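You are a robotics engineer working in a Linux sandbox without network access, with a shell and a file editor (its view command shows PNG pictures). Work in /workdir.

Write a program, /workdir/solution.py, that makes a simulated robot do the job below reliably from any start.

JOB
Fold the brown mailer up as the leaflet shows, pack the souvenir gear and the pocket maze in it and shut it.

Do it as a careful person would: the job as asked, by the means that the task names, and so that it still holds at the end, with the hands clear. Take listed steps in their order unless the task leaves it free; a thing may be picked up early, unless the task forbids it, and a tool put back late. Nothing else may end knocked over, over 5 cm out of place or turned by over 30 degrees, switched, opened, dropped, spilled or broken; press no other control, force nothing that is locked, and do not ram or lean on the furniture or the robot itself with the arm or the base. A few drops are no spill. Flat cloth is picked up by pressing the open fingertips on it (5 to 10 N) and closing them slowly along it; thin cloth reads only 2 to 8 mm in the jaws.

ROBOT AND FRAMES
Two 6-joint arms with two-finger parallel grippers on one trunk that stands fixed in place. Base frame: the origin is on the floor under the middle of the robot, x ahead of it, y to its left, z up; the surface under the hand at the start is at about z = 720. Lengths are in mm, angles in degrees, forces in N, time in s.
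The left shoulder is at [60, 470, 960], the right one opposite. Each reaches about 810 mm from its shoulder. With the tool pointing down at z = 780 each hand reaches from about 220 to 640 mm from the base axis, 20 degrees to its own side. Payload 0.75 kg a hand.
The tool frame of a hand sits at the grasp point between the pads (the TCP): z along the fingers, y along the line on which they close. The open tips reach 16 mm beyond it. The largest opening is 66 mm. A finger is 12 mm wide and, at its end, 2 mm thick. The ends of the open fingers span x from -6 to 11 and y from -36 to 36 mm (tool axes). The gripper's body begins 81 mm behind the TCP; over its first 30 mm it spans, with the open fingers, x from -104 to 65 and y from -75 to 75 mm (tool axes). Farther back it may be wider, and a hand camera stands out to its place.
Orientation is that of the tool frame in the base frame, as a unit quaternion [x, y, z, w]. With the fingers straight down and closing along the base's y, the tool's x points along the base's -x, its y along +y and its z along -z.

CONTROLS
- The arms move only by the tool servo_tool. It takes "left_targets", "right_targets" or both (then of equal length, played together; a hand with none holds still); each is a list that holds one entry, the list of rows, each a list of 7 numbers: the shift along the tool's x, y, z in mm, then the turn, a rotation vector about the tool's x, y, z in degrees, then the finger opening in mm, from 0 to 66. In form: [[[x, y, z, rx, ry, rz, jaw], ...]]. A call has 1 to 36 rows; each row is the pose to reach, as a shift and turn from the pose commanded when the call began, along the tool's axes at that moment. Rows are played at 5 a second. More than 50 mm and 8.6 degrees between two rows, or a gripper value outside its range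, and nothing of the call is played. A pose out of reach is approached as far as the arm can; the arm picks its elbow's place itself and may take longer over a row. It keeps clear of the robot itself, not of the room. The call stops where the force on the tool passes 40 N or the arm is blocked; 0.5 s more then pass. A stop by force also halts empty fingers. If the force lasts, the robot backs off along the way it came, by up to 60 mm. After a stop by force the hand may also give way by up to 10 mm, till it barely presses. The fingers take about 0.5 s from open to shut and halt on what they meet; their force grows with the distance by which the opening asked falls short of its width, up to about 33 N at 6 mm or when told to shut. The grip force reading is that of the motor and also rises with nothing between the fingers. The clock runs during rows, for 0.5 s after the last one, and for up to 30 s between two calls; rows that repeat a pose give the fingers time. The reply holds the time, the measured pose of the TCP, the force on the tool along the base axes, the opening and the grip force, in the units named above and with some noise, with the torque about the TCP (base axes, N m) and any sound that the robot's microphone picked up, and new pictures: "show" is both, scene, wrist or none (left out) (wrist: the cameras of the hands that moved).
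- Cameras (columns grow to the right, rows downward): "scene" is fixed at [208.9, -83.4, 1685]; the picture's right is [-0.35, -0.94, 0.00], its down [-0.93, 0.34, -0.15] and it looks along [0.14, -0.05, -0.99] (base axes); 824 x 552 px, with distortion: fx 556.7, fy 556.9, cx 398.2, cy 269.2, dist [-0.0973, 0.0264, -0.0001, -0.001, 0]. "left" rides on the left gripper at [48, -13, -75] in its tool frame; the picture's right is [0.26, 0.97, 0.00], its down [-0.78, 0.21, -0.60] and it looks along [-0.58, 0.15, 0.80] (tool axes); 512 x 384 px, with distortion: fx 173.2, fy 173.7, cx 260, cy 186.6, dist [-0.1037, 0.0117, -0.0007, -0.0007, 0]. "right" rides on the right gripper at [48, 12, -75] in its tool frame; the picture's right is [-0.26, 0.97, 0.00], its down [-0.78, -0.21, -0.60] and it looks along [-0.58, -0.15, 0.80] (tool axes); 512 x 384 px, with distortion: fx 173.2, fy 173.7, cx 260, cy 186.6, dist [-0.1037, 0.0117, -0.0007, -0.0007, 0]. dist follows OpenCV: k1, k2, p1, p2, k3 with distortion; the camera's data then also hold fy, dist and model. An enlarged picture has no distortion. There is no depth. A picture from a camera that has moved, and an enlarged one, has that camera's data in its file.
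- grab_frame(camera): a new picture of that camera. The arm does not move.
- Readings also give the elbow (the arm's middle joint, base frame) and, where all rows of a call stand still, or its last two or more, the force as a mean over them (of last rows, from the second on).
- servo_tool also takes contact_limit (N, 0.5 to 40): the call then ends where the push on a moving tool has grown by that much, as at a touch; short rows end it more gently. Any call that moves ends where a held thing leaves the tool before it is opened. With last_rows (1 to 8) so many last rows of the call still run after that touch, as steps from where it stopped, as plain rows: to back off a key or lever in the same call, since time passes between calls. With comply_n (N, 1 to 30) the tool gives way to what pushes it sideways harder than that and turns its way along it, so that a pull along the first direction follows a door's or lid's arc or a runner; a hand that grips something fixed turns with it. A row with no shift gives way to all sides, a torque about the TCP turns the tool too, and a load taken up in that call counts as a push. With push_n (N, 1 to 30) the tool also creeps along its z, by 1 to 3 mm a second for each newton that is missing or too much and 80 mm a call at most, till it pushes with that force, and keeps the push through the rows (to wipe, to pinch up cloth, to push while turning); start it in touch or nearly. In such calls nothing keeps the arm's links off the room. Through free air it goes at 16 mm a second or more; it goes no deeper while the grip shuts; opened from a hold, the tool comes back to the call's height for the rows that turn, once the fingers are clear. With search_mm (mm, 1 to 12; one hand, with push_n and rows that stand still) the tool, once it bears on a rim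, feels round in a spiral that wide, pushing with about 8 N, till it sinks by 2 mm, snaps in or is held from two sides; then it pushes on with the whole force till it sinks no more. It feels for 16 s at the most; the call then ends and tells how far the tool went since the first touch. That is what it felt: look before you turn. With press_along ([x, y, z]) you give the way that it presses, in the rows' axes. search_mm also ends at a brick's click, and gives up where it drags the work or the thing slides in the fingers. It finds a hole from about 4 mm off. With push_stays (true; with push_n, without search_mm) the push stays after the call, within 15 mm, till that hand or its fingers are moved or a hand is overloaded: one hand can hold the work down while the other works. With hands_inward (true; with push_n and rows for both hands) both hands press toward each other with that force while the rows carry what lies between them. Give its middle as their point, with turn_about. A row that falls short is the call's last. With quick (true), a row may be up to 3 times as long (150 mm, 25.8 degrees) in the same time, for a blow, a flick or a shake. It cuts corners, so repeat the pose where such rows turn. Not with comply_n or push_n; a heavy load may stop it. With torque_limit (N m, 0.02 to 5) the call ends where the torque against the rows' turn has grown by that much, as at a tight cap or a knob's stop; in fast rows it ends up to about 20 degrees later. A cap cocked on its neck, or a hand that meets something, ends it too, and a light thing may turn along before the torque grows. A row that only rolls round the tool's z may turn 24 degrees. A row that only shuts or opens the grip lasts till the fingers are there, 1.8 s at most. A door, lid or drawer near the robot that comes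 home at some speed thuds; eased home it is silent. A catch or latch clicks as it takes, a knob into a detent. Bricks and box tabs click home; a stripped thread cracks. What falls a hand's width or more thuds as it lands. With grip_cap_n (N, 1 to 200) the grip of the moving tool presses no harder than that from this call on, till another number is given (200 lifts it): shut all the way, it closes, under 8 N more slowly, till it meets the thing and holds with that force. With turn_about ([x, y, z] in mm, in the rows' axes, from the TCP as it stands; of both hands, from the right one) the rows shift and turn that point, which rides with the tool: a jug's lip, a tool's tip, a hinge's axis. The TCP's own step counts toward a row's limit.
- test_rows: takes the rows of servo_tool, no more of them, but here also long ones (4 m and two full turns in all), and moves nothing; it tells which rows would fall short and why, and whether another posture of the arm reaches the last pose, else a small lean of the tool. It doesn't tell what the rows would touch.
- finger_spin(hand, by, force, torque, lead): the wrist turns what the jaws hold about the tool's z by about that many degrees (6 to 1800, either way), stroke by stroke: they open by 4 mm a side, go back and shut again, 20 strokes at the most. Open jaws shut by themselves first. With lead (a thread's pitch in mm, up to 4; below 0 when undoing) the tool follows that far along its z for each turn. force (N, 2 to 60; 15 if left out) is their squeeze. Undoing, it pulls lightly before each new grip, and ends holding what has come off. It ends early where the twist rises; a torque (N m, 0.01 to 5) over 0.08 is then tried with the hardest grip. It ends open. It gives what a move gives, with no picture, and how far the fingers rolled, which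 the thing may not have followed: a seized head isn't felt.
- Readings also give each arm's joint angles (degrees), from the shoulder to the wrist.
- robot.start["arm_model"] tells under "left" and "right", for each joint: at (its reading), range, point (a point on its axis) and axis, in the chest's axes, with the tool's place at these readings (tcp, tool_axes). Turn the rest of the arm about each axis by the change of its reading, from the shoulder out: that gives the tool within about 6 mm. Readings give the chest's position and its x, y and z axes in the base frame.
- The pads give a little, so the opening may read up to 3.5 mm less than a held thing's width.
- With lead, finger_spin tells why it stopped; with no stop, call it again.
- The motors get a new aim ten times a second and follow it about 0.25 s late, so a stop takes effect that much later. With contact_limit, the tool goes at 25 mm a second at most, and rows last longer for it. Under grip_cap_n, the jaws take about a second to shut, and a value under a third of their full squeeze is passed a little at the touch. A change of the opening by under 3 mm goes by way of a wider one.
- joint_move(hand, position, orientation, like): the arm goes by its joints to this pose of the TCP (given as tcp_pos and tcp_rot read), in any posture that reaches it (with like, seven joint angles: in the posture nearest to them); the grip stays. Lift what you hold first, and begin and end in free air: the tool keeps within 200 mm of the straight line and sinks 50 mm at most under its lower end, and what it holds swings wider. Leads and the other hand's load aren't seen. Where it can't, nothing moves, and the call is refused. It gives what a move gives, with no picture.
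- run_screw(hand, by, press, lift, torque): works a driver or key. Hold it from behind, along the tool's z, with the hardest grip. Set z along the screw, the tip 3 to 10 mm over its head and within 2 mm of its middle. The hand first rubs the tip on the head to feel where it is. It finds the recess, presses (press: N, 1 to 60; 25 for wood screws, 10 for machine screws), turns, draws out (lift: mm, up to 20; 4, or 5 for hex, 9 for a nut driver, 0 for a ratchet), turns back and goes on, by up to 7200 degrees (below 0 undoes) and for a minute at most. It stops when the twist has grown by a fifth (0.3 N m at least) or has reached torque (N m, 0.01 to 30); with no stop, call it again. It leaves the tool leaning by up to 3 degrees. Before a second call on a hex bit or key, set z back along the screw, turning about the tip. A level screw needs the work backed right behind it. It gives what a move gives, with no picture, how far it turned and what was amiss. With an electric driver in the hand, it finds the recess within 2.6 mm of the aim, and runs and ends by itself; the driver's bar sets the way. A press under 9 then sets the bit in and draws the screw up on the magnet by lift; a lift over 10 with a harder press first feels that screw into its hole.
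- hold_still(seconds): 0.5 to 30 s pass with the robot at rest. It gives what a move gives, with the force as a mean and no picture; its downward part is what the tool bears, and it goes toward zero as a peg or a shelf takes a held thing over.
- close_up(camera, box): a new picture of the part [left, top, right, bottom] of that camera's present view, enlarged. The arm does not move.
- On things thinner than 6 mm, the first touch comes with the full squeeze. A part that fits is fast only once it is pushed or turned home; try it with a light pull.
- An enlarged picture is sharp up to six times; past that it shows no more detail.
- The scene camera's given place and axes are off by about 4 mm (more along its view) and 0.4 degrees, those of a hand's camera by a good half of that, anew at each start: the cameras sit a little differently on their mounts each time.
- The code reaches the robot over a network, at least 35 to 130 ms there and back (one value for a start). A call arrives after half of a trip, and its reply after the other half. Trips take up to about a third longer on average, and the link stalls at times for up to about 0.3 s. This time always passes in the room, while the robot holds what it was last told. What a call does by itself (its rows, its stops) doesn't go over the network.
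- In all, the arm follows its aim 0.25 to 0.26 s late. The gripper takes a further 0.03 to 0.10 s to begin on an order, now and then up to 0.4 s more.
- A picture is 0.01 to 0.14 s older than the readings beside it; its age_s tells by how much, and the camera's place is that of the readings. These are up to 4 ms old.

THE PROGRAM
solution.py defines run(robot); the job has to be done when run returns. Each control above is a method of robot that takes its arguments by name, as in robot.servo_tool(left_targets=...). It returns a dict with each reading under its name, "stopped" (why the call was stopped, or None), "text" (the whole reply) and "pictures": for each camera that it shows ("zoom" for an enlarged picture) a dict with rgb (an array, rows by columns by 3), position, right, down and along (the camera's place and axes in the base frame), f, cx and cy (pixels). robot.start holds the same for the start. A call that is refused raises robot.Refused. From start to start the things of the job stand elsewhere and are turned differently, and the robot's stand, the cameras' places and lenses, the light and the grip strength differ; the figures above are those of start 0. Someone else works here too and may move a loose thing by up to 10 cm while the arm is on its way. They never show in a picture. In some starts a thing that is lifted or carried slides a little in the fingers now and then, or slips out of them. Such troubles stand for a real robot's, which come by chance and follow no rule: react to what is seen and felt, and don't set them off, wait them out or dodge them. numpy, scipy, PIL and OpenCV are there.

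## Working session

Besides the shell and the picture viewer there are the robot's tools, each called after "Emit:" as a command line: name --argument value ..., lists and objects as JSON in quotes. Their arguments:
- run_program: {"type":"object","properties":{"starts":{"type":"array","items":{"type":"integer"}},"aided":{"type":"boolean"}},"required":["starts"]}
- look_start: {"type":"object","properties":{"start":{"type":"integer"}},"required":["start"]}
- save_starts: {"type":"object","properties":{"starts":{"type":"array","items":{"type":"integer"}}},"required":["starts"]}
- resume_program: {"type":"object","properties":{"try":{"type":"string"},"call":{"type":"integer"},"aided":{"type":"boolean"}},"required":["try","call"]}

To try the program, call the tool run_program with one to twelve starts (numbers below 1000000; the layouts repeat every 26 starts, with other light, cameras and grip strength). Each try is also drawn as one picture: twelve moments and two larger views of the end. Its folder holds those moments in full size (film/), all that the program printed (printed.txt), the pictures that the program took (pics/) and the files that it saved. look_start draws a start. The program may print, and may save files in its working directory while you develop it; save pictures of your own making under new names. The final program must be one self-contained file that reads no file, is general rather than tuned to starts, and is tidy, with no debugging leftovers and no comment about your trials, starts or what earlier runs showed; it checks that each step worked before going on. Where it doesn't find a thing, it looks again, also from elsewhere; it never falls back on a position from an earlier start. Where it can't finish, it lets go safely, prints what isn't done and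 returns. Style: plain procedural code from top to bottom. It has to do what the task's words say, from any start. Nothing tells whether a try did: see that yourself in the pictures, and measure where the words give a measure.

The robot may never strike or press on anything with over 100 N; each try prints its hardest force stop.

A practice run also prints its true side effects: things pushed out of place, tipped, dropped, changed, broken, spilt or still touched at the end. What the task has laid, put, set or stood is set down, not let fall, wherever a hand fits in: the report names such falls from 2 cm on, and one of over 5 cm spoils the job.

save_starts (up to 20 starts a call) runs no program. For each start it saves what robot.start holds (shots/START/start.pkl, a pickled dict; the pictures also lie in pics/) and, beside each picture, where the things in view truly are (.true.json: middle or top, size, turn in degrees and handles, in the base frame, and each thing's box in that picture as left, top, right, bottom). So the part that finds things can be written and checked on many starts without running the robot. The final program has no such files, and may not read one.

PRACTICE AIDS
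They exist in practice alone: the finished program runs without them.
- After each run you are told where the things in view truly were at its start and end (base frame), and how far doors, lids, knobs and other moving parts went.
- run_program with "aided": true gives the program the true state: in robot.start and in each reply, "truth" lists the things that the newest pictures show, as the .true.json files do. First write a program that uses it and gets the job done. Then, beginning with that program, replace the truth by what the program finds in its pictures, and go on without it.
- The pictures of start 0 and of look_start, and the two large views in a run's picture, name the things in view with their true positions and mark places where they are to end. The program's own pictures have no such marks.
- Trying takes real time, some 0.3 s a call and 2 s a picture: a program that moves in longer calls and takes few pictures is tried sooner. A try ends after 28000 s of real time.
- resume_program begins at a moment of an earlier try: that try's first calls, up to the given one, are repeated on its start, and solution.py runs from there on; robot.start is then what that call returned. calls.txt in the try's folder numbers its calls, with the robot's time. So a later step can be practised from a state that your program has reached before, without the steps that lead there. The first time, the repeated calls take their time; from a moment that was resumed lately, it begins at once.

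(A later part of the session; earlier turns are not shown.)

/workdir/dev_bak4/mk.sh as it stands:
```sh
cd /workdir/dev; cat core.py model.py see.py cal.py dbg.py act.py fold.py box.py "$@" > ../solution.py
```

```bash
cd /workdir; ls; ls dev; cat dev/mk.sh; wc -l dev/*.py; cat dev/box.py
```

```text
dev
dev_bak1
dev_bak2
dev_bak3
dev_bak4
dev_bak5
pics
runs
shots
solution.py
start0
act.py
act2.py
box.py
cal.pkl
cal.py
cal1.py
core.py
dbg.py
dry.py
ed.py
fold.py
lg.py
lint.py
main.py
mk.sh
model.py
old
ov.py
p10.py
p11.py
p12.py
p13.py
p14.py
p15.py
p16.py
p17.py
p18.py
p19.py
p6.py
p7.py
p8.py
p9.py
plan.py
pr.sh
q1.py
q2.py
q3.py
q4.py
q5.py
r1.py
r2.py
r3.py
r4.py
s1.py
s2.py
s3.py
s4.py
s5.py
s6.py
s7.py
s8.py
s9.py
see.py
show.py
sm.sh
t10.py
t11.py
t12.py
t13.py
t14.py
t15.py
t16.py
t17.py
t18.py
t19.py
t20.py
t21.py
t22.py
t23.py
u.py
cd /workdir/dev; cat core.py model.py see.py cal.py dbg.py act.py fold.py box.py "$@" | if [ -n "$TEST" ]; then cat; else grep -v '#T$'; fi > ../solution.py
   353 dev/act.py
    94 dev/act2.py
   442 dev/box.py
   124 dev/cal.py
    32 dev/cal1.py
   359 dev/core.py
    49 dev/dbg.py
    39 dev/dry.py
     4 dev/ed.py
   178 dev/fold.py
     7 dev/lg.py
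    14 dev/lint.py
    71 dev/main.py
   105 dev/model.py
    25 dev/ov.py
     8 dev/p10.py
    33 dev/p11.py
    14 dev/p12.py
    17 dev/p13.py
    15 dev/p14.py
    20 dev/p15.py
    38 dev/p16.py
    22 dev/p17.py
     6 dev/p18.py
    10 dev/p19.py
    13 dev/p6.py
    17 dev/p7.py
    11 dev/p8.py
     9 dev/p9.py
    85 dev/plan.py
    19 dev/q1.py
    13 dev/q2.py
    17 dev/q3.py
    23 dev/q4.py
    17 dev/q5.py
    24 dev/r1.py
    14 dev/r2.py
    32 dev/r3.py
    18 dev/r4.py
    12 dev/s1.py
    46 dev/s2.py
    12 dev/s3.py
    13 dev/s4.py
    22 dev/s5.py
     8 dev/s6.py
    13 dev/s7.py
    15 dev/s8.py
     9 dev/s9.py
   210 dev/see.py
    10 dev/show.py
    10 dev/t10.py
    14 dev/t11.py
    14 dev/t12.py
    19 dev/t13.py
    26 dev/t14.py
    14 dev/t15.py
    17 dev/t16.py
    16 dev/t17.py
    15 dev/t18.py
    18 dev/t19.py
    18 dev/t20.py
    16 dev/t21.py
    20 dev/t22.py
    15 dev/t23.py
    39 dev/u.py
  3032 total


# ---------------------------------------------------------------- the side walls

CLOSED = (89.5, 83, 96, 89.5, 89.5)
HALF_OPEN = (51, 50, 50, 82, 82)


def pinch(h):
    """Has this hand hold the front wall upright and bear down on it."""
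    def pinching(angle):
        return at(h, on("front", angle, [48, -90.4, CARD / 2]), rx(min(90 - angle, 12)) @ lean(20, 0, -90))

    for _ in range(3):
        if S["holder"] == (h, "front"):
            return
        release()
        rest(OTHER[h])
        survey(h, {"front": 4, "back": 4})
        T = pinching(fold("front"))
        swing(h, lifted(T, 70), jaw=44)
        move(h, T, step=15)
        learn(h)
        grip(h, 0)
        st(h, "pinched")  #D
        S["holder"] = (h, "front")
        if 1.2 < width(h) < 8:
            bear(h, 12)
            move(h, pinching(90), step=3)
            S["folds"]["front"] = 90
            return
        release()
    raise Failed("the front wall could not be held")


def raise_side(h):
    """Forks under the side flap and swings the outer wall up against the ears."""
    def fork(angle, r):
        return at(h, [88.3 + r * cos(angle), 0, 4.0 + r * sin(angle)], lean(57), (2.5, -33, 16))

    pinch(OTHER[h])
    survey(h, {"back": 4, f"{h} inner": 3})
    swing(h, lifted(fork(0, 140), 60), jaw=66)
    move(h, lifted(fork(0, 140), 8), step=15)
    settle(h)
    move(h, [fork(0, 136), fork(0, 106)], step=6)
    play({h: [fork(a, 102) for a in np.arange(2, 46, 3)] + [fork(a, 100) for a in np.arange(48, 101, 4)]})
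    st(h, "top"); err(h)  #D
    call("hold_still", seconds=3)
    play({h: [fork(a, 100) for a in np.arange(96, 50, -6)]})
    move(h, lifted(S["aim"][h], 30, 40))


def straddling(h, u, w, tilt=15.0, spin=180.0, fore=8.0, v=-23.0):
    """The pose of the open hand with the inner fingertip at this place and the other one outside it."""
    return at(h, [u, v, w], lean(tilt, fore, spin), (2.5, -33, 16))


def on_side(outer, top, inner, reach):
    """The place on the inner wall's face, this far from its crease."""
    return apply(placed("right inner", {"right outer": outer, "right top": top, "right inner": inner}), [154.1 + reach, 0, 0])[::2]


def sweep_side(h):
    """Pushes the raised flap upright and begins to bend it over the ears."""
    swing(h, lifted(straddling(h, 190, 42, spin=202, fore=0), 50), jaw=66)
    move(h, [straddling(h, u, w, spin=spin, fore=fore)
             for u, w, spin, fore in ((190, 42, 202, 0), (160, 55, 200, 2), (123, 74, 196, 5), (92, 79, 192, 8))], step=8)
    for tops, down, inward in ((range(-10, 26, 5), 3, 6), (range(30, 61, 5), 6, 4)):
        lean_on(h, down, inward)
        play({h: [straddling(h, *on_side(90, top, 32, 13), spin=190) for top in tops]})


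def catch_side(h):
    """Sets a fingertip on a wall that has sprung half open and takes it upright again."""
    path = [straddling(h, *on_side(outer, 60, 40, 13), spin=190) for outer in np.linspace(fold(f"{h} outer"), 90, 14)]
    swing(h, lifted(path[0], 60), jaw=66)
    move(h, pose(S["box"][:3, :3] @ [6 * SIDE[h], 0, 8]) @ path[0], step=15)
    move(h, path[0], step=4)
    lean_on(h, 4, 4)
    play({h: path})
    truth("upright", (h,)); err(h)  #D


def roll_side(h):
    """Rolls the flap over the ears and leads its end down into the box."""
    (catch_side if fold(f"{h} top") > 25 else sweep_side)(h)
    lean_on(h, 8, 2)
    play({h: [straddling(h, *on_side(90, top, 32, 13), spin=190) for top in range(65, 91, 5)]})
    truth("swept", (h,)); err(h)  #D
    call("hold_still", seconds=2)
    lean_on(h, 4)
    play({h: [straddling(h, *on_side(90, 90, 36 + 22 * f, 13 + 39 * f), 15 - 12 * f, 190 - 10 * f, 8, -23 + 7 * f)
              for f in np.linspace(0, 1, 14)]})
    lean_on(h, 0)


def clamping(h, tilt):
    return at(h, [86, -16, 11], lean(tilt, 8, 180))


def side_folds(h, angles):
    return {f"{h} {part}": angle for part, angle in zip(("outer", "top", "inner", "front ear", "back ear"), angles)}


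def seat_tabs(h):
    """Squeezes the rolled wall low down so that the tabs slide to their slots, and rocks it ever harder till they click in."""
    move(h, clamping(h, 0), step=8)
    grip(h, 0, 7)
    for newtons, tilt in ((16, 7), (24, 9), (33, 11)):
        if h == "right" and not S.get("tested"): S["tested"] = True; S["folds"].update(side_folds(h, CLOSED)); break  #T
        grip(h, 0, newtons)
        truth("squeezed", (h,)); err(h)  #D
        if width(h) > 24:
            raise Failed(f"the {h} wall is not rolled over")
        S["folds"].update(side_folds(h, CLOSED))
        lean_on(h, 0.37 * newtons)
        move(h, [clamping(h, tilt - 1), clamping(h, -tilt)] * 2, rest=1)
        truth("rocked", (h,)); err(h)  #D
        if S["clicks"] >= 2:
            break
    lean_on(h, 0)
    move(h, clamping(h, -2))
    grip(h, 44)
    move(h, [lifted(clamping(h, 10), 10), lifted(clamping(h, 18), 85)])


def side_closed(h):
    """Looks whether a side wall that has been rolled over stays so or has sprung half open."""
    if fold(f"{h} top") > 25:
        view = survey(h, {"back": 4}, [side_folds(h, CLOSED), side_folds(h, HALF_OPEN)])
        note_unfolded(view, f"{h} outer", (35,))
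        if fold(f"{h} outer") < 70:
            S["folds"].update(side_folds(h, HALF_OPEN))
    return fold(f"{h} top") > 70


def close_side(h):
    pinch(OTHER[h])
    survey(h, {"back": 4, f"{h} outer": 1 if fold(f"{h} top") > 70 else 5})
    if fold(f"{h} top") < 25:
        S["clicks"] = 0
    if fold(f"{h} top") > 70:
        swing(h, lifted(clamping(h, 18), 85), jaw=44)
        move(h, lifted(clamping(h, 10), 10), step=15)
    else:
        if fold(f"{OTHER[h]} top") < 70:
            push_back(h, 92, 3)
        roll_side(h)
    seat_tabs(h)
    if side_closed(h):
        press(h, at(h, [84, -25, 63], lean(15, 8, 225)), 22)
        truth("pressed", (h,))  #D
        unpress(h)


# ---------------------------------------------------------------- packing

PACK_PLACE = pose([338, 40, TABLE], rz(-90))
BEDS = ((-34, 10, 12, 8), (33, -4, -7, -3))


def slide_box():
    """Moves the box by its front wall to where it is packed and shut."""
    pinch("right")
    rest("left")
    bear("right", 4)
    play({"right": [box @ inv(S["box"]) @ S["aim"]["right"] for box in glide(PACK_PLACE)[1:]]})
    S["box"] = PACK_PLACE
    release()


def packed(name):
    return (np.abs(apply(inv(S["box"]), [*S["items"][name], TABLE])[:2]) < [70, 42]).all()


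def look_inside(h, name):
    """Notes the thing's place if the hand's camera shows it on the box's floor."""
    view = snapshot(h)
    floor = apply(S["box"], block((-78, 78), (-50, 50), (14, 14), step=2))
    hit = sample(view[name].astype(np.float32), project(view, view["C"], floor[None]))[0] > 0.5
    print("inside", name, hit.sum(), apply(inv(S["box"]), floor[hit].mean(0)) if hit.any() else "")  #D
    if hit.sum() > 120:
        S["items"][name] = floor[hit].mean(0)[:2]
    return hit.sum() > 120


def pack(name):
    """Fetches a thing from the outer parking place, round the wing, and sets it down on the box's floor."""
    h, pitch = "right", 15
    carry(name, PARKING[1])
    if not pick(h, name, S["box"][:3, :3] @ lean(0, pitch, 180)):
        return
    taken = [apply(inv(S["box"]), [*S["items"][other], TABLE])[0] for other in ITEMS if packed(other)]
    u, v, out, yaw = BEDS[bool(taken and taken[0] < 0)]
    T = at(h, [u, v, CARD + 8 + 4 * sin(pitch) + 26 * abs(sin(out))], rz(yaw) @ lean(out, pitch, 180))
    way = [at(h, [*place, 82], lean(0, pitch, 180)) for place in ((188, 140), (188, 30), (150, v))]
    move(h, [*way, lifted(T, 72)], step=25)
    if holds(h):
        move(h, lifted(T, 26), step=15)
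        learn(h)
        move(h, T, step=5, rest=1)
    st(h, "down"); err(h)  #D
    if holds(h):
        grip(h, width(h) + 8)
    move(h, lifted(S["aim"][h], max(0, TABLE + 135 - S["aim"][h][2, 3]), 20), step=15)
    grip(h, 66)
    look_inside(h, name)


def lies_inside(name):
    """Looks whether a thing lies in the box, and if not, where it is."""
    survey("right", {"back": 3})
    if not packed(name) and not look_inside("right", name):
        find_item(name)
    return packed(name)


# ---------------------------------------------------------------- the lid

SPRUNG = [{"back": 91, "lid": 54, "tuck": 54}, {"back": 91, "lid": 22, "tuck": 69}]


def on_wall(h):
    """The pose with both open fingertips on the outer edge of a side wall, farther back on it if the box is near the robot."""
    T = at(h, [87.5, -5, 63], lean(40, 4, 90))
    return pose(S["box"][:3, 1] * np.clip(22 - off_platform(h, T, 46), 0, 28)) @ T


def shove_back():
    """Slides a box that has given way back to its place, with a hand on each side wall."""
    for h in HANDS:
        press(h, on_wall(h), 12, 46, 2)
    for h in HANDS:
        S["load"][h] = (S["load"][h][0] + 4 * unit(PACK_PLACE[:3, 3] - S["box"][:3, 3]), TIP)
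    play({h: [box @ inv(S["box"]) @ S["aim"][h] for box in glide(PACK_PLACE)[1:]] for h in HANDS})
    truth("shoved"); [err(h) for h in HANDS]  #D
    for h in HANDS:
        bear(h, 0)
    for h in HANDS:
        unpress(h)
    S["box"] = PACK_PLACE


def hold_wall(h):
    """Has this hand lean on the outer edge of its side wall with both open fingertips."""
    if S["holder"] != (h, "side"):
        release()
        survey(h, {"back": 3})
        distance, angle = gap(S["box"], PACK_PLACE)
        if distance > 25 or angle > 12:
            shove_back()
            survey(h, {"back": 3})
        press(h, on_wall(h), 22, 46, 2)
        S["holder"] = (h, "side")


def on_lid(part, angle):
    return placed(part, {**S["folds"], part: angle})


def lead_tuck(far, last, reach, tilt, jaw):
    """Takes the tuck flap by its side and leads the back wall, the lid and the flap to the far angles, then to the last.

    True if the fingers had the flap at the far angles.
    """
    def keys(first, second):
        steps = np.linspace(first, second, int(np.abs(np.subtract(first, second)).max() / 5) + 2)
        frames = [placed("tuck", dict(zip(parts, angles))) for angles in steps]
        return [at(h, apply(F, [52, 213 + reach, CARD / 2]), F[:3, :3] @ rx(-90) @ lean(tilt, 0, 90)) for F in frames]

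    h, parts = "right", ("back", "lid", "tuck")
    way = keys([fold(part) for part in parts], far)
    swing(h, lifted(way[0], 0, 90), jaw=jaw)
    move(h, lifted(way[0], 0, 40))
    learn(h)
    move(h, way[0], step=15)
    grip(h, 0)
    play({h: way})
    truth("turned", (h,)); err(h)  #D
    call("hold_still", seconds=3)
    held = 1.2 < width(h) < 8 and gap(tool(h), way[-1])[0] < 8
    play({h: keys(far, last)})
    grip(h, 24)
    move(h, lifted(S["aim"][h], 0, 100))
    return held


def fold_tuck():
    hold_wall("left")
    survey("right", {"back": 3})
    if lead_tuck((fold("back"), 0, 125), (fold("back"), 0, 71), 28, 75, 50):
        S["folds"]["tuck"] = 69


def open_lid():
    """Bends a lid that has sprung up back to upright, for a new attempt."""
    hold_wall("left")
    survey("right", {"back": 3, "lid": 8, "tuck": 8}, SPRUNG)
    lead_tuck((83, -20, 70), (83, 0.2 * fold("lid"), 62), 41, 84 + fold("lid") / 6, 24)


def lid_open():
    survey("right", {"back": 4, "lid": 8, "tuck": 8}, [{"back": 84, "lid": 8, "tuck": 62}, {}])
    return fold("lid") < 20


def turn_wing(h):
    """Takes a wing from above and turns it as far as the tuck flap allows."""
    def key(angle):
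        F = on_lid("right wing", angle)
        return at(h, apply(F, [112, 176, CARD / 2]), F[:3, :3] @ axes([-sin(30), -cos(30), 0], [0, 0, 1]))

    first = fold(f"{h} wing")
    swing(h, lifted(key(first), 0, 70), jaw=44)
    move(h, key(first), step=15)
    learn(h)
    grip(h, 0)
    play({h: [key(a) for a in np.r_[first:72:4, 72]]}, rest=5)
    st(h, "turned"); err(h)  #D
    play({h: [key(a) for a in range(66, 41, -6)]})
    grip(h, 20)
    move(h, lifted(S["aim"][h], 0, 70))
    S["folds"][f"{h} wing"] = 36


def squeeze_wing(h):
    """Leads a wing round with the front finger and squeezes it toward the lid, far enough for it to spring back to square."""
    def fork(angle, jaw):
        F = on_lid("lid", fold("lid"))
        place = apply(F, [77 + 37 * cos(angle), 170, CARD / 2 + 37 * sin(angle) + 6 * max(cos(angle), 0)])
        return at(h, place, F[:3, :3] @ rx(-90) @ lean(68, 0, -90), (2.5, jaw / 2, 16))

    swing(h, lifted(fork(5, 52), 0, 80), jaw=52)
    move(h, fork(5, 52), step=20)
    learn(h)
    play({h: [fork(a, 52) for a in range(12, 101, 4)]})
    angles, jaws = (104, 108, 112, 118, 126, 134, 142, 149, 157), (48, 44, 40, 37, 33.5, 30, 26.5, 23, 18.5)
    play({h: [fork(a, jaw) for a, jaw in zip(angles, jaws)]}, {h: jaws}, rest=2)
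    truth("squeezed", (h,)); err(h)  #D
    call("hold_still", seconds=5)
    play({h: [fork(a, jaw) for a, jaw in zip(angles[::-1], jaws[::-1])]}, {h: jaws[::-1]})
    move(h, [fork(80, 48), lifted(fork(80, 48), 0, 80)], step=10)


def fold_wing(h):
    name = f"{h} wing"
    hold_wall(OTHER[h])
    survey(h, {"back": 3})
    if fold(name) < 30:
        turn_wing(h)
    squeeze_wing(h)
    S["folds"][name] = 90


def wing_square(h):
    view = survey(h, {"back": 3}, posts=(((85, -80, 170), lean(5, 25, -90)), *POSTS))
    note_unfolded(view, f"{h} wing", (10, 36, 55))
    return fold(f"{h} wing") > 70


def on_shutting(part, slope, tuck, r):
    """The place on the outside of the lid or the tuck flap, this far from its crease, with the lid sloping up by this angle."""
    return apply(placed(part, {"back": 91, "lid": 89 - slope, "tuck": tuck}), [15, PANELS[part][2] + r, 0])


def astride(h, slope, r, tuck=None, reach=35):
    """The pose with the rear fingertip on the lid, and the opening; with an angle for the tuck flap, the front one is on that."""
    rear = on_shutting("lid", slope, 0, r)
    span = np.array([0, -66.0, 0]) if tuck is None else on_shutting("tuck", slope, tuck, reach) - rear
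    jaw = np.linalg.norm(span)
    return at(h, rear, rx(np.degrees(np.arctan2(-span[2], -span[1]))) @ lean(8, 0, -90), (6, -jaw / 2, 16)), jaw


def lead_lid(h, stations):
    """Moves astride the lid through these stations. False if something holds the hand back."""
    poses, jaws = zip(*(astride(h, *station) for station in stations))
    play({h: poses}, {h: jaws}, rest=1)
    truth(f"lid {stations[-1]}", (h,)); err(h)  #D
    return gap(tool(h), poses[-1])[0] < 9


def lower_lid(h, last):
    """Brings the lid down to this slope, at which the wings are between the side walls. False if it is held back."""
    hold_wall(OTHER[h])
    if not S.get("tested2"): S["tested2"] = True; release()  #T
    survey(h, {"back": 3})
    first = max(180 - fold("back") - fold("lid"), last)
    swing(h, lifted(astride(h, first + 12, 86)[0], 60), jaw=66)
    move(h, astride(h, first + 12, 86)[0], step=15)
    learn(h)
    return lead_lid(h, [(slope, 86) for slope in np.r_[first + 6:last + 1:-2.5, last]])


def leave_lid(h):
    """Lets the lid spring back under the fingertip and lifts the hand off."""
    lean_on(h, 0)
    lead_lid(h, [(slope, 86) for slope in range(46, 67, 5)])
    move(h, lifted(S["aim"][h], 50))


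def crease_lid():
    """Bends the lid forward once, which takes the most force and shows whether the wings go in."""
    if not lower_lid("left", 37):
        S["folds"].update({f"{h} wing": 60 for h in HANDS})
    leave_lid("left")


def tuck_in(high):
    """Bends the tuck flap in with the lid at this slope, and lowers the lid so that the flap goes in behind the front wall."""
    h = "left"
    bend = [(high, 82), (high, 78), (high, 74), (high, 68, 62), *((high, 65, tuck) for tuck in (70, 79, 88, 96, 104, 111, 118))]
    enter = [*((slope, 65, 118) for slope in range(high - 2, 35, -2)), (34, 65, 118, 34), (32, 65, 118, 32), (30, 65, 118, 31),
             (28, 65, 118, 30), (25, 65, 116, 28), (22, 65, 113, 26), (19, 65, 109, 23), (16, 65, 105, 19), (13, 65, 100, 15)]
    lower = [(12, 65, 85, 14), (12, 65, 60, 14), *((slope, 67) for slope in range(11, -3, -2))]
    if not lower_lid(h, high + 1):
        leave_lid(h)
        return
    for newtons, stations in ((2, bend), (6, enter), (6, lower)):
        lean_on(h, newtons)
        if not lead_lid(h, stations):
            break
    call("hold_still", seconds=5)
    bear(h, 0)
    move(h, lifted(S["aim"][h], TABLE + 200 - S["aim"][h][2, 3]), jaw=66, step=12)


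def press_lid():
    press("left", at("left", [15, -25, 59], lean(8, 0, -90)), 12)
    call("hold_still", seconds=5)
    truth("lid pressed"); err("left")  #D
    unpress("left")


def lid_angle():
    """Looks from the side how far the lid is down, with no hand on the box."""
    release()
    rest("right")
    view = survey("left", {"lid": 4}, [{"back": 91, "lid": lid, "tuck": 88} for lid in (90, 75)] + SPRUNG)
    if fold("lid") > 66:
        note_unfolded(view, "lid", (25, 54))
    return fold("lid")
```

```bash
cd /workdir; cat dev/core.py dev/model.py
```

```text
import re

import cv2
import numpy as np
from scipy.optimize import least_squares
from scipy.spatial.transform import Rotation

S = {}
HANDS = ("left", "right")
SIDE = {"left": -1, "right": 1}
OTHER = {"left": "right", "right": "left"}
TABLE = 720.0
TIP = (2.5, 0, 16)


class Failed(Exception):
    pass


# ---------------------------------------------------------------- poses

def sin(a):
    return np.sin(np.radians(a))


def cos(a):
    return np.cos(np.radians(a))


def rx(a):
    c, s = cos(a), sin(a)
    return np.array([[1, 0, 0], [0, c, -s], [0, s, c]])


def ry(a):
    c, s = cos(a), sin(a)
    return np.array([[c, 0, s], [0, 1, 0], [-s, 0, c]])


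def rz(a):
    c, s = cos(a), sin(a)
    return np.array([[c, -s, 0], [s, c, 0], [0, 0, 1]])


def pose(p, R=np.eye(3)):
    T = np.eye(4)
    T[:3, :3] = R
    T[:3, 3] = p
    return T


def inv(T):
    return pose(-T[:3, :3].T @ T[:3, 3], T[:3, :3].T)


def apply(T, P):
    return np.asarray(P, float) @ T[:3, :3].T + T[:3, 3]


def rotvec(R):
    return np.degrees(cv2.Rodrigues(np.ascontiguousarray(R))[0].ravel())


def turn(v):
    return cv2.Rodrigues(np.radians(np.asarray(v, float)))[0]


def nudge(x):
    return pose(x[:3], turn(x[3:6]))


def unit(v):
    v = np.asarray(v, float)
    return v / np.linalg.norm(v)


def axes(z, y):
    z = unit(z)
    y = unit(np.asarray(y, float) - z * (np.asarray(y, float) @ z))
    return np.stack([np.cross(y, z), y, z], 1)


def blend(A, B, f):
    return pose(A[:3, 3] + (B[:3, 3] - A[:3, 3]) * f, A[:3, :3] @ turn(rotvec(A[:3, :3].T @ B[:3, :3]) * f))


def gap(A, B):
    return np.linalg.norm(A[:3, 3] - B[:3, 3]), np.linalg.norm(rotvec(A[:3, :3].T @ B[:3, :3]))


# ---------------------------------------------------------------- arm model

FLANGE = ry(90)
WRIST = 199.7
LOW = np.array([-170, -100, 12, -168, 3, -168])
HIGH = np.array([170, 68, 172, 168, 121, 168])
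GIVE = np.array([0.14, 0.26, 0.14, 0.5, 0.4, 0.5])


def chain(h, q):
    s = SIDE[h]
    shoulder = np.array([60, -470.0 * s, 960])
    R1 = rz(s * q[0])
    R2 = R1 @ ry(q[1])
    R3 = R2 @ ry(q[2] - 90)
    R4 = R3 @ rx(s * q[3])
    R5 = R4 @ ry(q[4])
    R6 = R5 @ rx(s * q[5])
    elbow = shoulder + R2 @ [60, 0, 300]
    wrist = elbow + R3[:, 0] * 300
    points = np.array([shoulder, shoulder, elbow, wrist, wrist, wrist])
    pins = np.array([s * R1[:, 2], R2[:, 1], R3[:, 1], s * R4[:, 0], R5[:, 1], s * R6[:, 0]])
    return pose(wrist + R6[:, 0] * WRIST, R6 @ FLANGE), points, pins


def forward(h, q):
    return chain(h, q)[0]


def solve(h, T):
    """Joint angles for a tool pose; None if it is out of reach."""
    s = SIDE[h]
    w = T[:3, 3] - WRIST * T[:3, 2] - [60, -470.0 * s, 960]
    r, upper = np.hypot(w[0], w[1]), np.hypot(60, 300)
    d = np.hypot(r, w[2])
    if not 60 < d < upper + 298:
        return None
    q1 = np.degrees(np.arctan2(w[1], w[0]))
    lean = np.degrees(np.arctan2(r, w[2]) - np.arccos((upper ** 2 + d * d - 300 ** 2) / (2 * upper * d)))
    q2 = lean - np.degrees(np.arctan2(60, 300))
    q3 = (np.degrees(np.arctan2(r - upper * sin(lean), w[2] - upper * cos(lean))) - q2) % 360
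    W = (rz(q1) @ ry(q2 + q3 - 90)).T @ T[:3, :3] @ FLANGE.T
    q4, q5, q6 = np.arctan2(W[1, 0], -W[2, 0]), np.arccos(np.clip(W[0, 0], -1, 1)), np.arctan2(W[0, 1], W[0, 2])
    return np.r_[s * q1, q2, q3, np.degrees([s * q4, q5, s * q6])]


def leeway(h, T):
    """How far the joints lie from their ends at this pose."""
    q = solve(h, T)
    return -99.0 if q is None else float(min((q - LOW).min(), (HIGH - q).min()))


def reachable(h, T, margin=0.0):
    return leeway(h, T) > margin


def lead(h, q, way, load):
    """How far each joint's command has to lie off its angle to move it that way: friction, sag and a push downward."""
    T, points, pins = chain(h, q)

    def torque(centre, force, n=6):
        return (np.cross((centre - points) * 1e-3, force) * pins).sum(1) * (np.arange(6) < n)

    g = np.array([0, 0, -9.81])
    weight = (torque((points[1] + points[2]) / 2, 0.8 * g, 2) + torque(0.4 * points[2] + 0.6 * points[3], 0.9 * g, 3)
              + torque(points[3] + 90 * T[:3, 2] - 15 * T[:3, 0], g))
    push = torque(apply(T, load[1]), load[0])
    friction = np.array([0.135, 0.42, 0.235, 0.17, 0.25, 0.22])
    friction += (np.abs(weight) + np.abs(weight - push)) / 2 * [0, 0.085, 0.064, 0.05, 0.2, 0]
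    sag = np.array([0.02, -0.38, -0.08, 0, -0.05, 0]) - weight * [0, 0.12, 0.057, 0.9, 0.37, 0.5]
    trim = S["trim"][h]
    return sag + GIVE * push + trim.mean(0) + way * (friction + (trim[0] - trim[1]) / 2)


# ---------------------------------------------------------------- moving

def call(name, **args):
    reply = getattr(S["robot"], name)(**args)
    S["now"].update({k: v for k, v in reply.items() if k != "pictures"})
    S["clicks"] += sum(line.count("click") for line in reply["text"].splitlines() if line.startswith("heard"))
    return reply


def reading(h):
    return pose(S["now"][h + "_tcp_pos"], Rotation.from_quat(S["now"][h + "_tcp_rot"]).as_matrix())


def joints(h):
    q = np.delete(np.array(S["now"][h + "_joint angles"], float), 2)
    T, points, pins = chain(h, q)
    J = np.cross(pins, T[:3, 3] - points).T * np.pi / 180
    return q + J.T @ np.linalg.solve(J @ J.T + 2 * np.eye(3), reading(h)[:3, 3] - T[:3, 3])


def tool(h):
    """Where the tool truly is, by the calibrated joints."""
    return forward(h, joints(h) + S["offset"][h])


def fix_command(h, C):
    """Gives the arm this commanded pose outright."""
    call("joint_move", hand=h, position=C[:3, 3].tolist(), orientation=Rotation.from_matrix(C[:3, :3]).as_quat().tolist(),
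         like=np.insert(solve(h, C), 2, 0).tolist())
    S["command"][h] = C


def resume(h, C):
    """After a stop, which makes the measured pose the commanded one: commands this pose instead if the robot allows."""
    try:
        fix_command(h, C)
    except S["robot"].Refused:
        print("stopped: resume refused", h)  #D
        S["command"][h] = reading(h)


def jump(h, T):
    """Free move by the joints, after which the commanded pose is known exactly."""
    q = solve(h, T) - S["offset"][h]
    fix_command(h, forward(h, q))
    S["aim"][h], S["way"][h], S["goal"][h] = T, np.zeros(6), q


def stay(h):
    """After a stop: the hand is to remain where it has got to, without pressing."""
    S["load"][h] = (np.zeros(3), TIP)
    S["aim"][h], S["way"][h], S["goal"][h] = tool(h), np.zeros(6), joints(h)
    resume(h, forward(h, joints(h) + lead(h, joints(h), np.zeros(6), S["load"][h])))


def spaced(first, poses, step, twist=7.0):
    out = []
    for T in poses:
        d, a = gap(first, T)
        n = max(1, int(np.ceil(max(d / step, a / twist) - 1e-6)))
        out += [blend(first, T, (i + 1) / n) for i in range(n)]
        first = T
    return out


def commands(h, path):
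    """Commanded poses that take the arm truly along the path; also the joints and ways they end in."""
    q, way, out, load = joints(h), S["way"][h].copy(), [], S["load"][h]
    if np.any(load[0]) and S["goal"].get(h) is not None:
        q = S["goal"][h]
    for T in path:
        if not reachable(h, T):
            raise Failed(f"a pose is out of the {h} hand's reach")
        goal = solve(h, T) - S["offset"][h]
        if np.abs(goal - q).max() > 60:
            raise Failed(f"the {h} wrist would have to flip")
        moved = np.abs(goal - q) > 0.04
        new = np.where(moved, np.sign(goal - q), way)
        out.append([])
        if new[1] != way[1] and np.abs(goal - q)[:3].max() < 1.5:
            out[-1].append(forward(h, q + lead(h, q, new * 0.8, load)))
        q, way = np.where(moved, goal, q), new
        out[-1].append(forward(h, goal + lead(h, goal, way, load)))
    return out, q, way


def play(paths, jaws=None, rest=0, **options):
    """Runs the hands along their paths, a pose a row. Any stop but a touch that was asked for ends the step."""
    n = max(len(p) for p in paths.values()) + rest
    plans, openings = {}, {}
    for h, path in paths.items():
        jaw = (jaws or {}).get(h, S["jaw"][h])
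        openings[h] = [jaw] * n if np.isscalar(jaw) else list(jaw) + [jaw[-1]] * (n - len(jaw))
        plans[h], S["goal"][h], S["way"][h] = commands(h, list(path) + [path[-1]] * (n - len(path)))
        S["aim"][h] = path[-1]
    rows = {h: [] for h in paths}
    last = {h: S["command"][h] for h in paths}
    for k in range(n):
        for i in range(-max(len(plans[h][k]) for h in paths), 0):
            nxt = {h: plans[h][k][i] if -i <= len(plans[h][k]) else last[h] for h in paths}
            parts = max(int(np.ceil(max(d / 48, a / 8.3, 0.1))) for d, a in (gap(last[h], nxt[h]) for h in paths))
            for h in paths:
                rows[h] += [(blend(last[h], nxt[h], (j + 1) / parts), openings[h][k]) for j in range(parts)]
            last = nxt
    done = 0
    while done < len(next(iter(rows.values()))):
        args = dict(options)
        for h in paths:
            shifts = [(inv(S["command"][h]) @ T, jaw) for T, jaw in rows[h][done:done + 36]]
            args[h + "_targets"] = [[[*D[:3, 3].tolist(), *rotvec(D[:3, :3]).tolist(), float(jaw)] for D, jaw in shifts]]
            S["command"][h], S["jaw"][h] = rows[h][done:done + 36][-1]
        reply = call("servo_tool", **args)
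        stopped = reply["stopped"] or ("a row fell short" if "short by" in reply["text"] else None)
        if not stopped:
            done += 36
            continue
        print("stopped:", S["n"], stopped)  #D
        for h in HANDS:
            if h not in paths and reply["stopped"]:
                resume(h, S["command"][h])
                err(h, "other hand")  #D
        row = re.search(r"row (\d+)", stopped)
        if not row or "left the tool" not in stopped:
            for h in paths:
                stay(h)
            if "contact_limit" in options:
                return
            raise Failed(stopped)
        done += min(int(row.group(1)), len(shifts))
        for h in paths:
            resume(h, rows[h][done - 1][0])


def move(h, poses, jaw=None, step=30.0, **options):
    poses = [poses] if isinstance(poses, np.ndarray) else poses
    play({h: spaced(S["aim"][h], poses, step)}, None if jaw is None else {h: jaw}, **options)


def arc(h, poses):
    """The way through these poses by the joints, so that the wrist never has to flip."""
    angles, path = [solve(h, T) for T in poses], []
    for a, b in zip(angles, angles[1:]):
        n = int(np.abs((b - a) / [4, 4, 5, 7, 7, 8]).max()) + 1
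        path += [forward(h, a + (b - a) * (i + 1) / n) for i in range(n)]
    return path


def swing(h, T, jaw=None, **options):
    """Through free air; over the mailer or out to the side where the straight way would graze it."""
    if not reachable(h, T):
        raise Failed(f"a pose is out of the {h} hand's reach")
    A, wide, ways = S["aim"][h], S["jaw"][h] if jaw is None else jaw, []
    enough = min(25, room(h, A, wide) - 2, room(h, T, wide) - 2)
    for out, up in ((0, 0), (0, 40), (50, 30), (0, 90), (70, 80), (0, 140), (130, 120)):
        vias = [pose([0, -SIDE[h] * out, up]) @ E for E in (A, T) if up]
        path = arc(h, [A, *(E for E in vias if reachable(h, E, 3)), T])
        ways.append((min(enough, *(room(h, E, wide) for E in path)), path))
        if ways[-1][0] == enough:
            break
    if len(ways) > 1: print("detour", h, [round(w[0]) for w in ways], round(enough))  #D
    move(h, max(ways, key=lambda way: way[0])[1], jaw, 45, **options)
    if "mount" in S and gap(tool(h), T)[0] > 10: print("stopped: far off", h, gap(tool(h), T)[0])  #D


def bear(h, newtons, point=TIP, aside=(0, 0, 0)):
    """Makes the hand press down, and aside, with that point of it from now on."""
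    S["load"][h] = (np.array([0, 0, -newtons]) + aside, point)
    play({h: [S["aim"][h]]})


def learn(h, gain=0.6):
    """After a move in free air: trims the leads by what the joints missed."""
    miss = np.clip(S["goal"][h] - joints(h), -0.5, 0.5) * gain
    for row, sign in ((0, 1), (1, -1)):
        S["trim"][h][row] += np.where(S["way"][h] == sign, miss, 0.4 * miss)
    S["trim"][h] = np.clip(S["trim"][h], -0.8, 0.8)


def settle(h, within=0.8, tries=3):
    for _ in range(tries):
        learn(h)
        if gap(tool(h), S["aim"][h])[0] < within:
            return
        play({h: [S["aim"][h]]})


def begin(robot):
    S.update(robot=robot, now={k: v for k, v in robot.start.items() if k != "pictures"}, folds={}, items={}, holder=None, clicks=0, goal={})
    S["command"] = {h: reading(h) for h in HANDS}
    S["aim"] = {h: reading(h) for h in HANDS}
    S["way"] = {h: np.zeros(6) for h in HANDS}
    S["offset"] = {h: np.zeros(6) for h in HANDS}
    S["trim"] = {h: np.zeros((2, 6)) for h in HANDS}
    S["jaw"] = {h: 66.0 for h in HANDS}
    S["load"] = {h: (np.zeros(3), TIP) for h in HANDS}


# ---------------------------------------------------------------- the mailer
# Its frame: origin under the middle of the floor, u to the right, v toward the lid, w up.

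CARD = 2.4


def both_sides(half):
    return half + [(-u, v) for u, v in half[::-1]]


def both_ends(half):
    return half + [(u, -v) for u, v in half[::-1]]


# name: parent, the way it points when flat, where its crease lies along that way, outline
PANELS = {
    "floor": (None, (0, 0), 0, both_sides([(88.3, -52.4), (88.3, 52.4)])),
    "front": ("floor", (0, -1), 52.4, both_sides([(5.5, -102.3), (9.5, -106.3), (11, -111.8), (85.8, -111.8), (85.8, -52.4)])),
    "back": ("floor", (0, 1), 52.4, both_sides([(85.8, 52.4), (85.8, 111.4)])),
    "lid": ("back", (0, 1), 111.4, both_sides([(78, 111.4), (78, 213)])),
    "tuck": ("lid", (0, 1), 213, both_sides([(72.5, 213), (72.5, 244.5), (70.9, 252.7), (66.2, 259.7), (59.2, 264.4), (51, 266)])),
}
EAR = [(85, 55.5), (128.8, 55.5), (133.1, 59.8), (133.1, 94), (108, 108.3), (85, 109.7)]
SIDE_PANELS = {
    "front ear": ("front", 85, [(u, -v) for u, v in EAR[::-1]]),
    "back ear": ("back", 85, EAR),
    "wing": ("lid", 77, [(77, 114.1), (85, 115.1), (93, 118.4), (102, 124.6), (110.7, 133.6), (120.2, 146), (127, 157.5),
                         (127, 188.6), (77, 207.2)]),
    "outer": ("floor", 88.3, both_ends([(88.3, -54.3), (147.4, -54.3)])),
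    "top": ("outer", 147.4, both_ends([(147.4, -50.2), (154.1, -50.2)])),
    "inner": ("top", 154.1, both_ends([(154.1, -50.2), (210.6, -47), (210.6, -38), (213.9, -35.4), (213.9, -19.6), (210.6, -17)])),
}
for hand, sign in SIDE.items():
    for part, (parent, crease, outline) in SIDE_PANELS.items():
        PANELS[f"{hand} {part}"] = (parent if parent in PANELS else f"{hand} {parent}", (sign, 0), crease,
                                    [(sign * u, v) for u, v in outline[::sign]])


def placed(name, folds):
    """Takes a panel's points from the flat blank to where they are with the creases at these angles."""
    parent, way, crease, _ = PANELS[name]
    if parent is None:
        return np.eye(4)
    pin = np.array([way[0] * crease, way[1] * crease, CARD / 2])
    R = turn(np.array([way[1], -way[0], 0.0]) * folds.get(name, 0.0))
    return placed(parent, folds) @ pose(pin - R @ pin, R)


def frames_of(box, folds):
    return {name: box @ placed(name, folds) for name in PANELS}


def distance_map(outline):
    outside = cv2.fillPoly(np.ones((600, 600), np.uint8), [np.round((np.array(outline) + 300) * 16).astype(np.int32)], 0, shift=4)
    return cv2.distanceTransform(outside, cv2.DIST_L2, 5)


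def block(*ranges, step=15):
    return np.stack(np.meshgrid(*(np.linspace(a, b, int(np.ceil((b - a) / step)) + 1) for a, b in ranges)), -1).reshape(-1, 3)


BESIDE = {name: distance_map(panel[3]) for name, panel in PANELS.items()}
BODY = np.vstack([block((-20, 20), (-75, 75), (-101, -76)), block((-113, -62), (-24, 24), (-138, -100)),
                  block((20, 64), (-24, 24), (-96, -73)), block((-30, 30), (-30, 30), (-215, -100))])
FINGER = np.vstack([block((-4 - d / 3, 9 + d / 3), (0.1 * d, min(2 + 0.4 * d, 27)), (16 - d, 16 - d)) for d in range(0, 80, 13)])


def hand_points(T, jaw):
    finger = FINGER + [0, jaw / 2, 0]
    return apply(T, np.vstack([BODY, finger, finger * [1, -1, 1]]))


def off_platform(h, T, jaw=66.0):
    """How far the hand at this pose keeps from the robot's platform, as the robot reckons it from its motors."""
    q = solve(h, T)
    points = hand_points(T if q is None else forward(h, q - S["offset"][h]), jaw)
    return float(np.maximum(points[:, 0] - 178, points[:, 2] - 856).min())


def room(h, T, jaw=66.0):
    """How far the hand at this pose keeps from the mailer and from the robot's platform."""
    if "box" not in S:
        return 99.0
    points, least = hand_points(T, jaw), off_platform(h, T, jaw)
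    for name, F in frames_of(S["box"], S["folds"]).items():
        P = apply(inv(F), points)
        cells = np.clip(np.round(P[:, :2] + 300), 0, 599).astype(int)
        least = min(least, np.hypot(BESIDE[name][cells[:, 1], cells[:, 0]], P[:, 2] - CARD / 2).min())
    return float(least)


UPRIGHT = axes([0, 0, -1], [-1, 0, 0])


def lean(out=0.0, fore=0.0, spin=0.0):
    """A hand's attitude over the mailer's right half: leaning to the right, leaning to the robot, turned about itself."""
    return ry(out) @ rx(fore) @ UPRIGHT @ rz(spin)


def at(h, place, R, point=TIP):
    """The tool pose that puts this point of the hand at a place of the mailer; mirrored for the left hand."""
    T = pose(np.asarray(place, float) - R @ point, R)
    return S["box"] @ np.diag([SIDE[h], 1, 1, 1]) @ T @ np.diag([1, SIDE[h], 1, 1])
```

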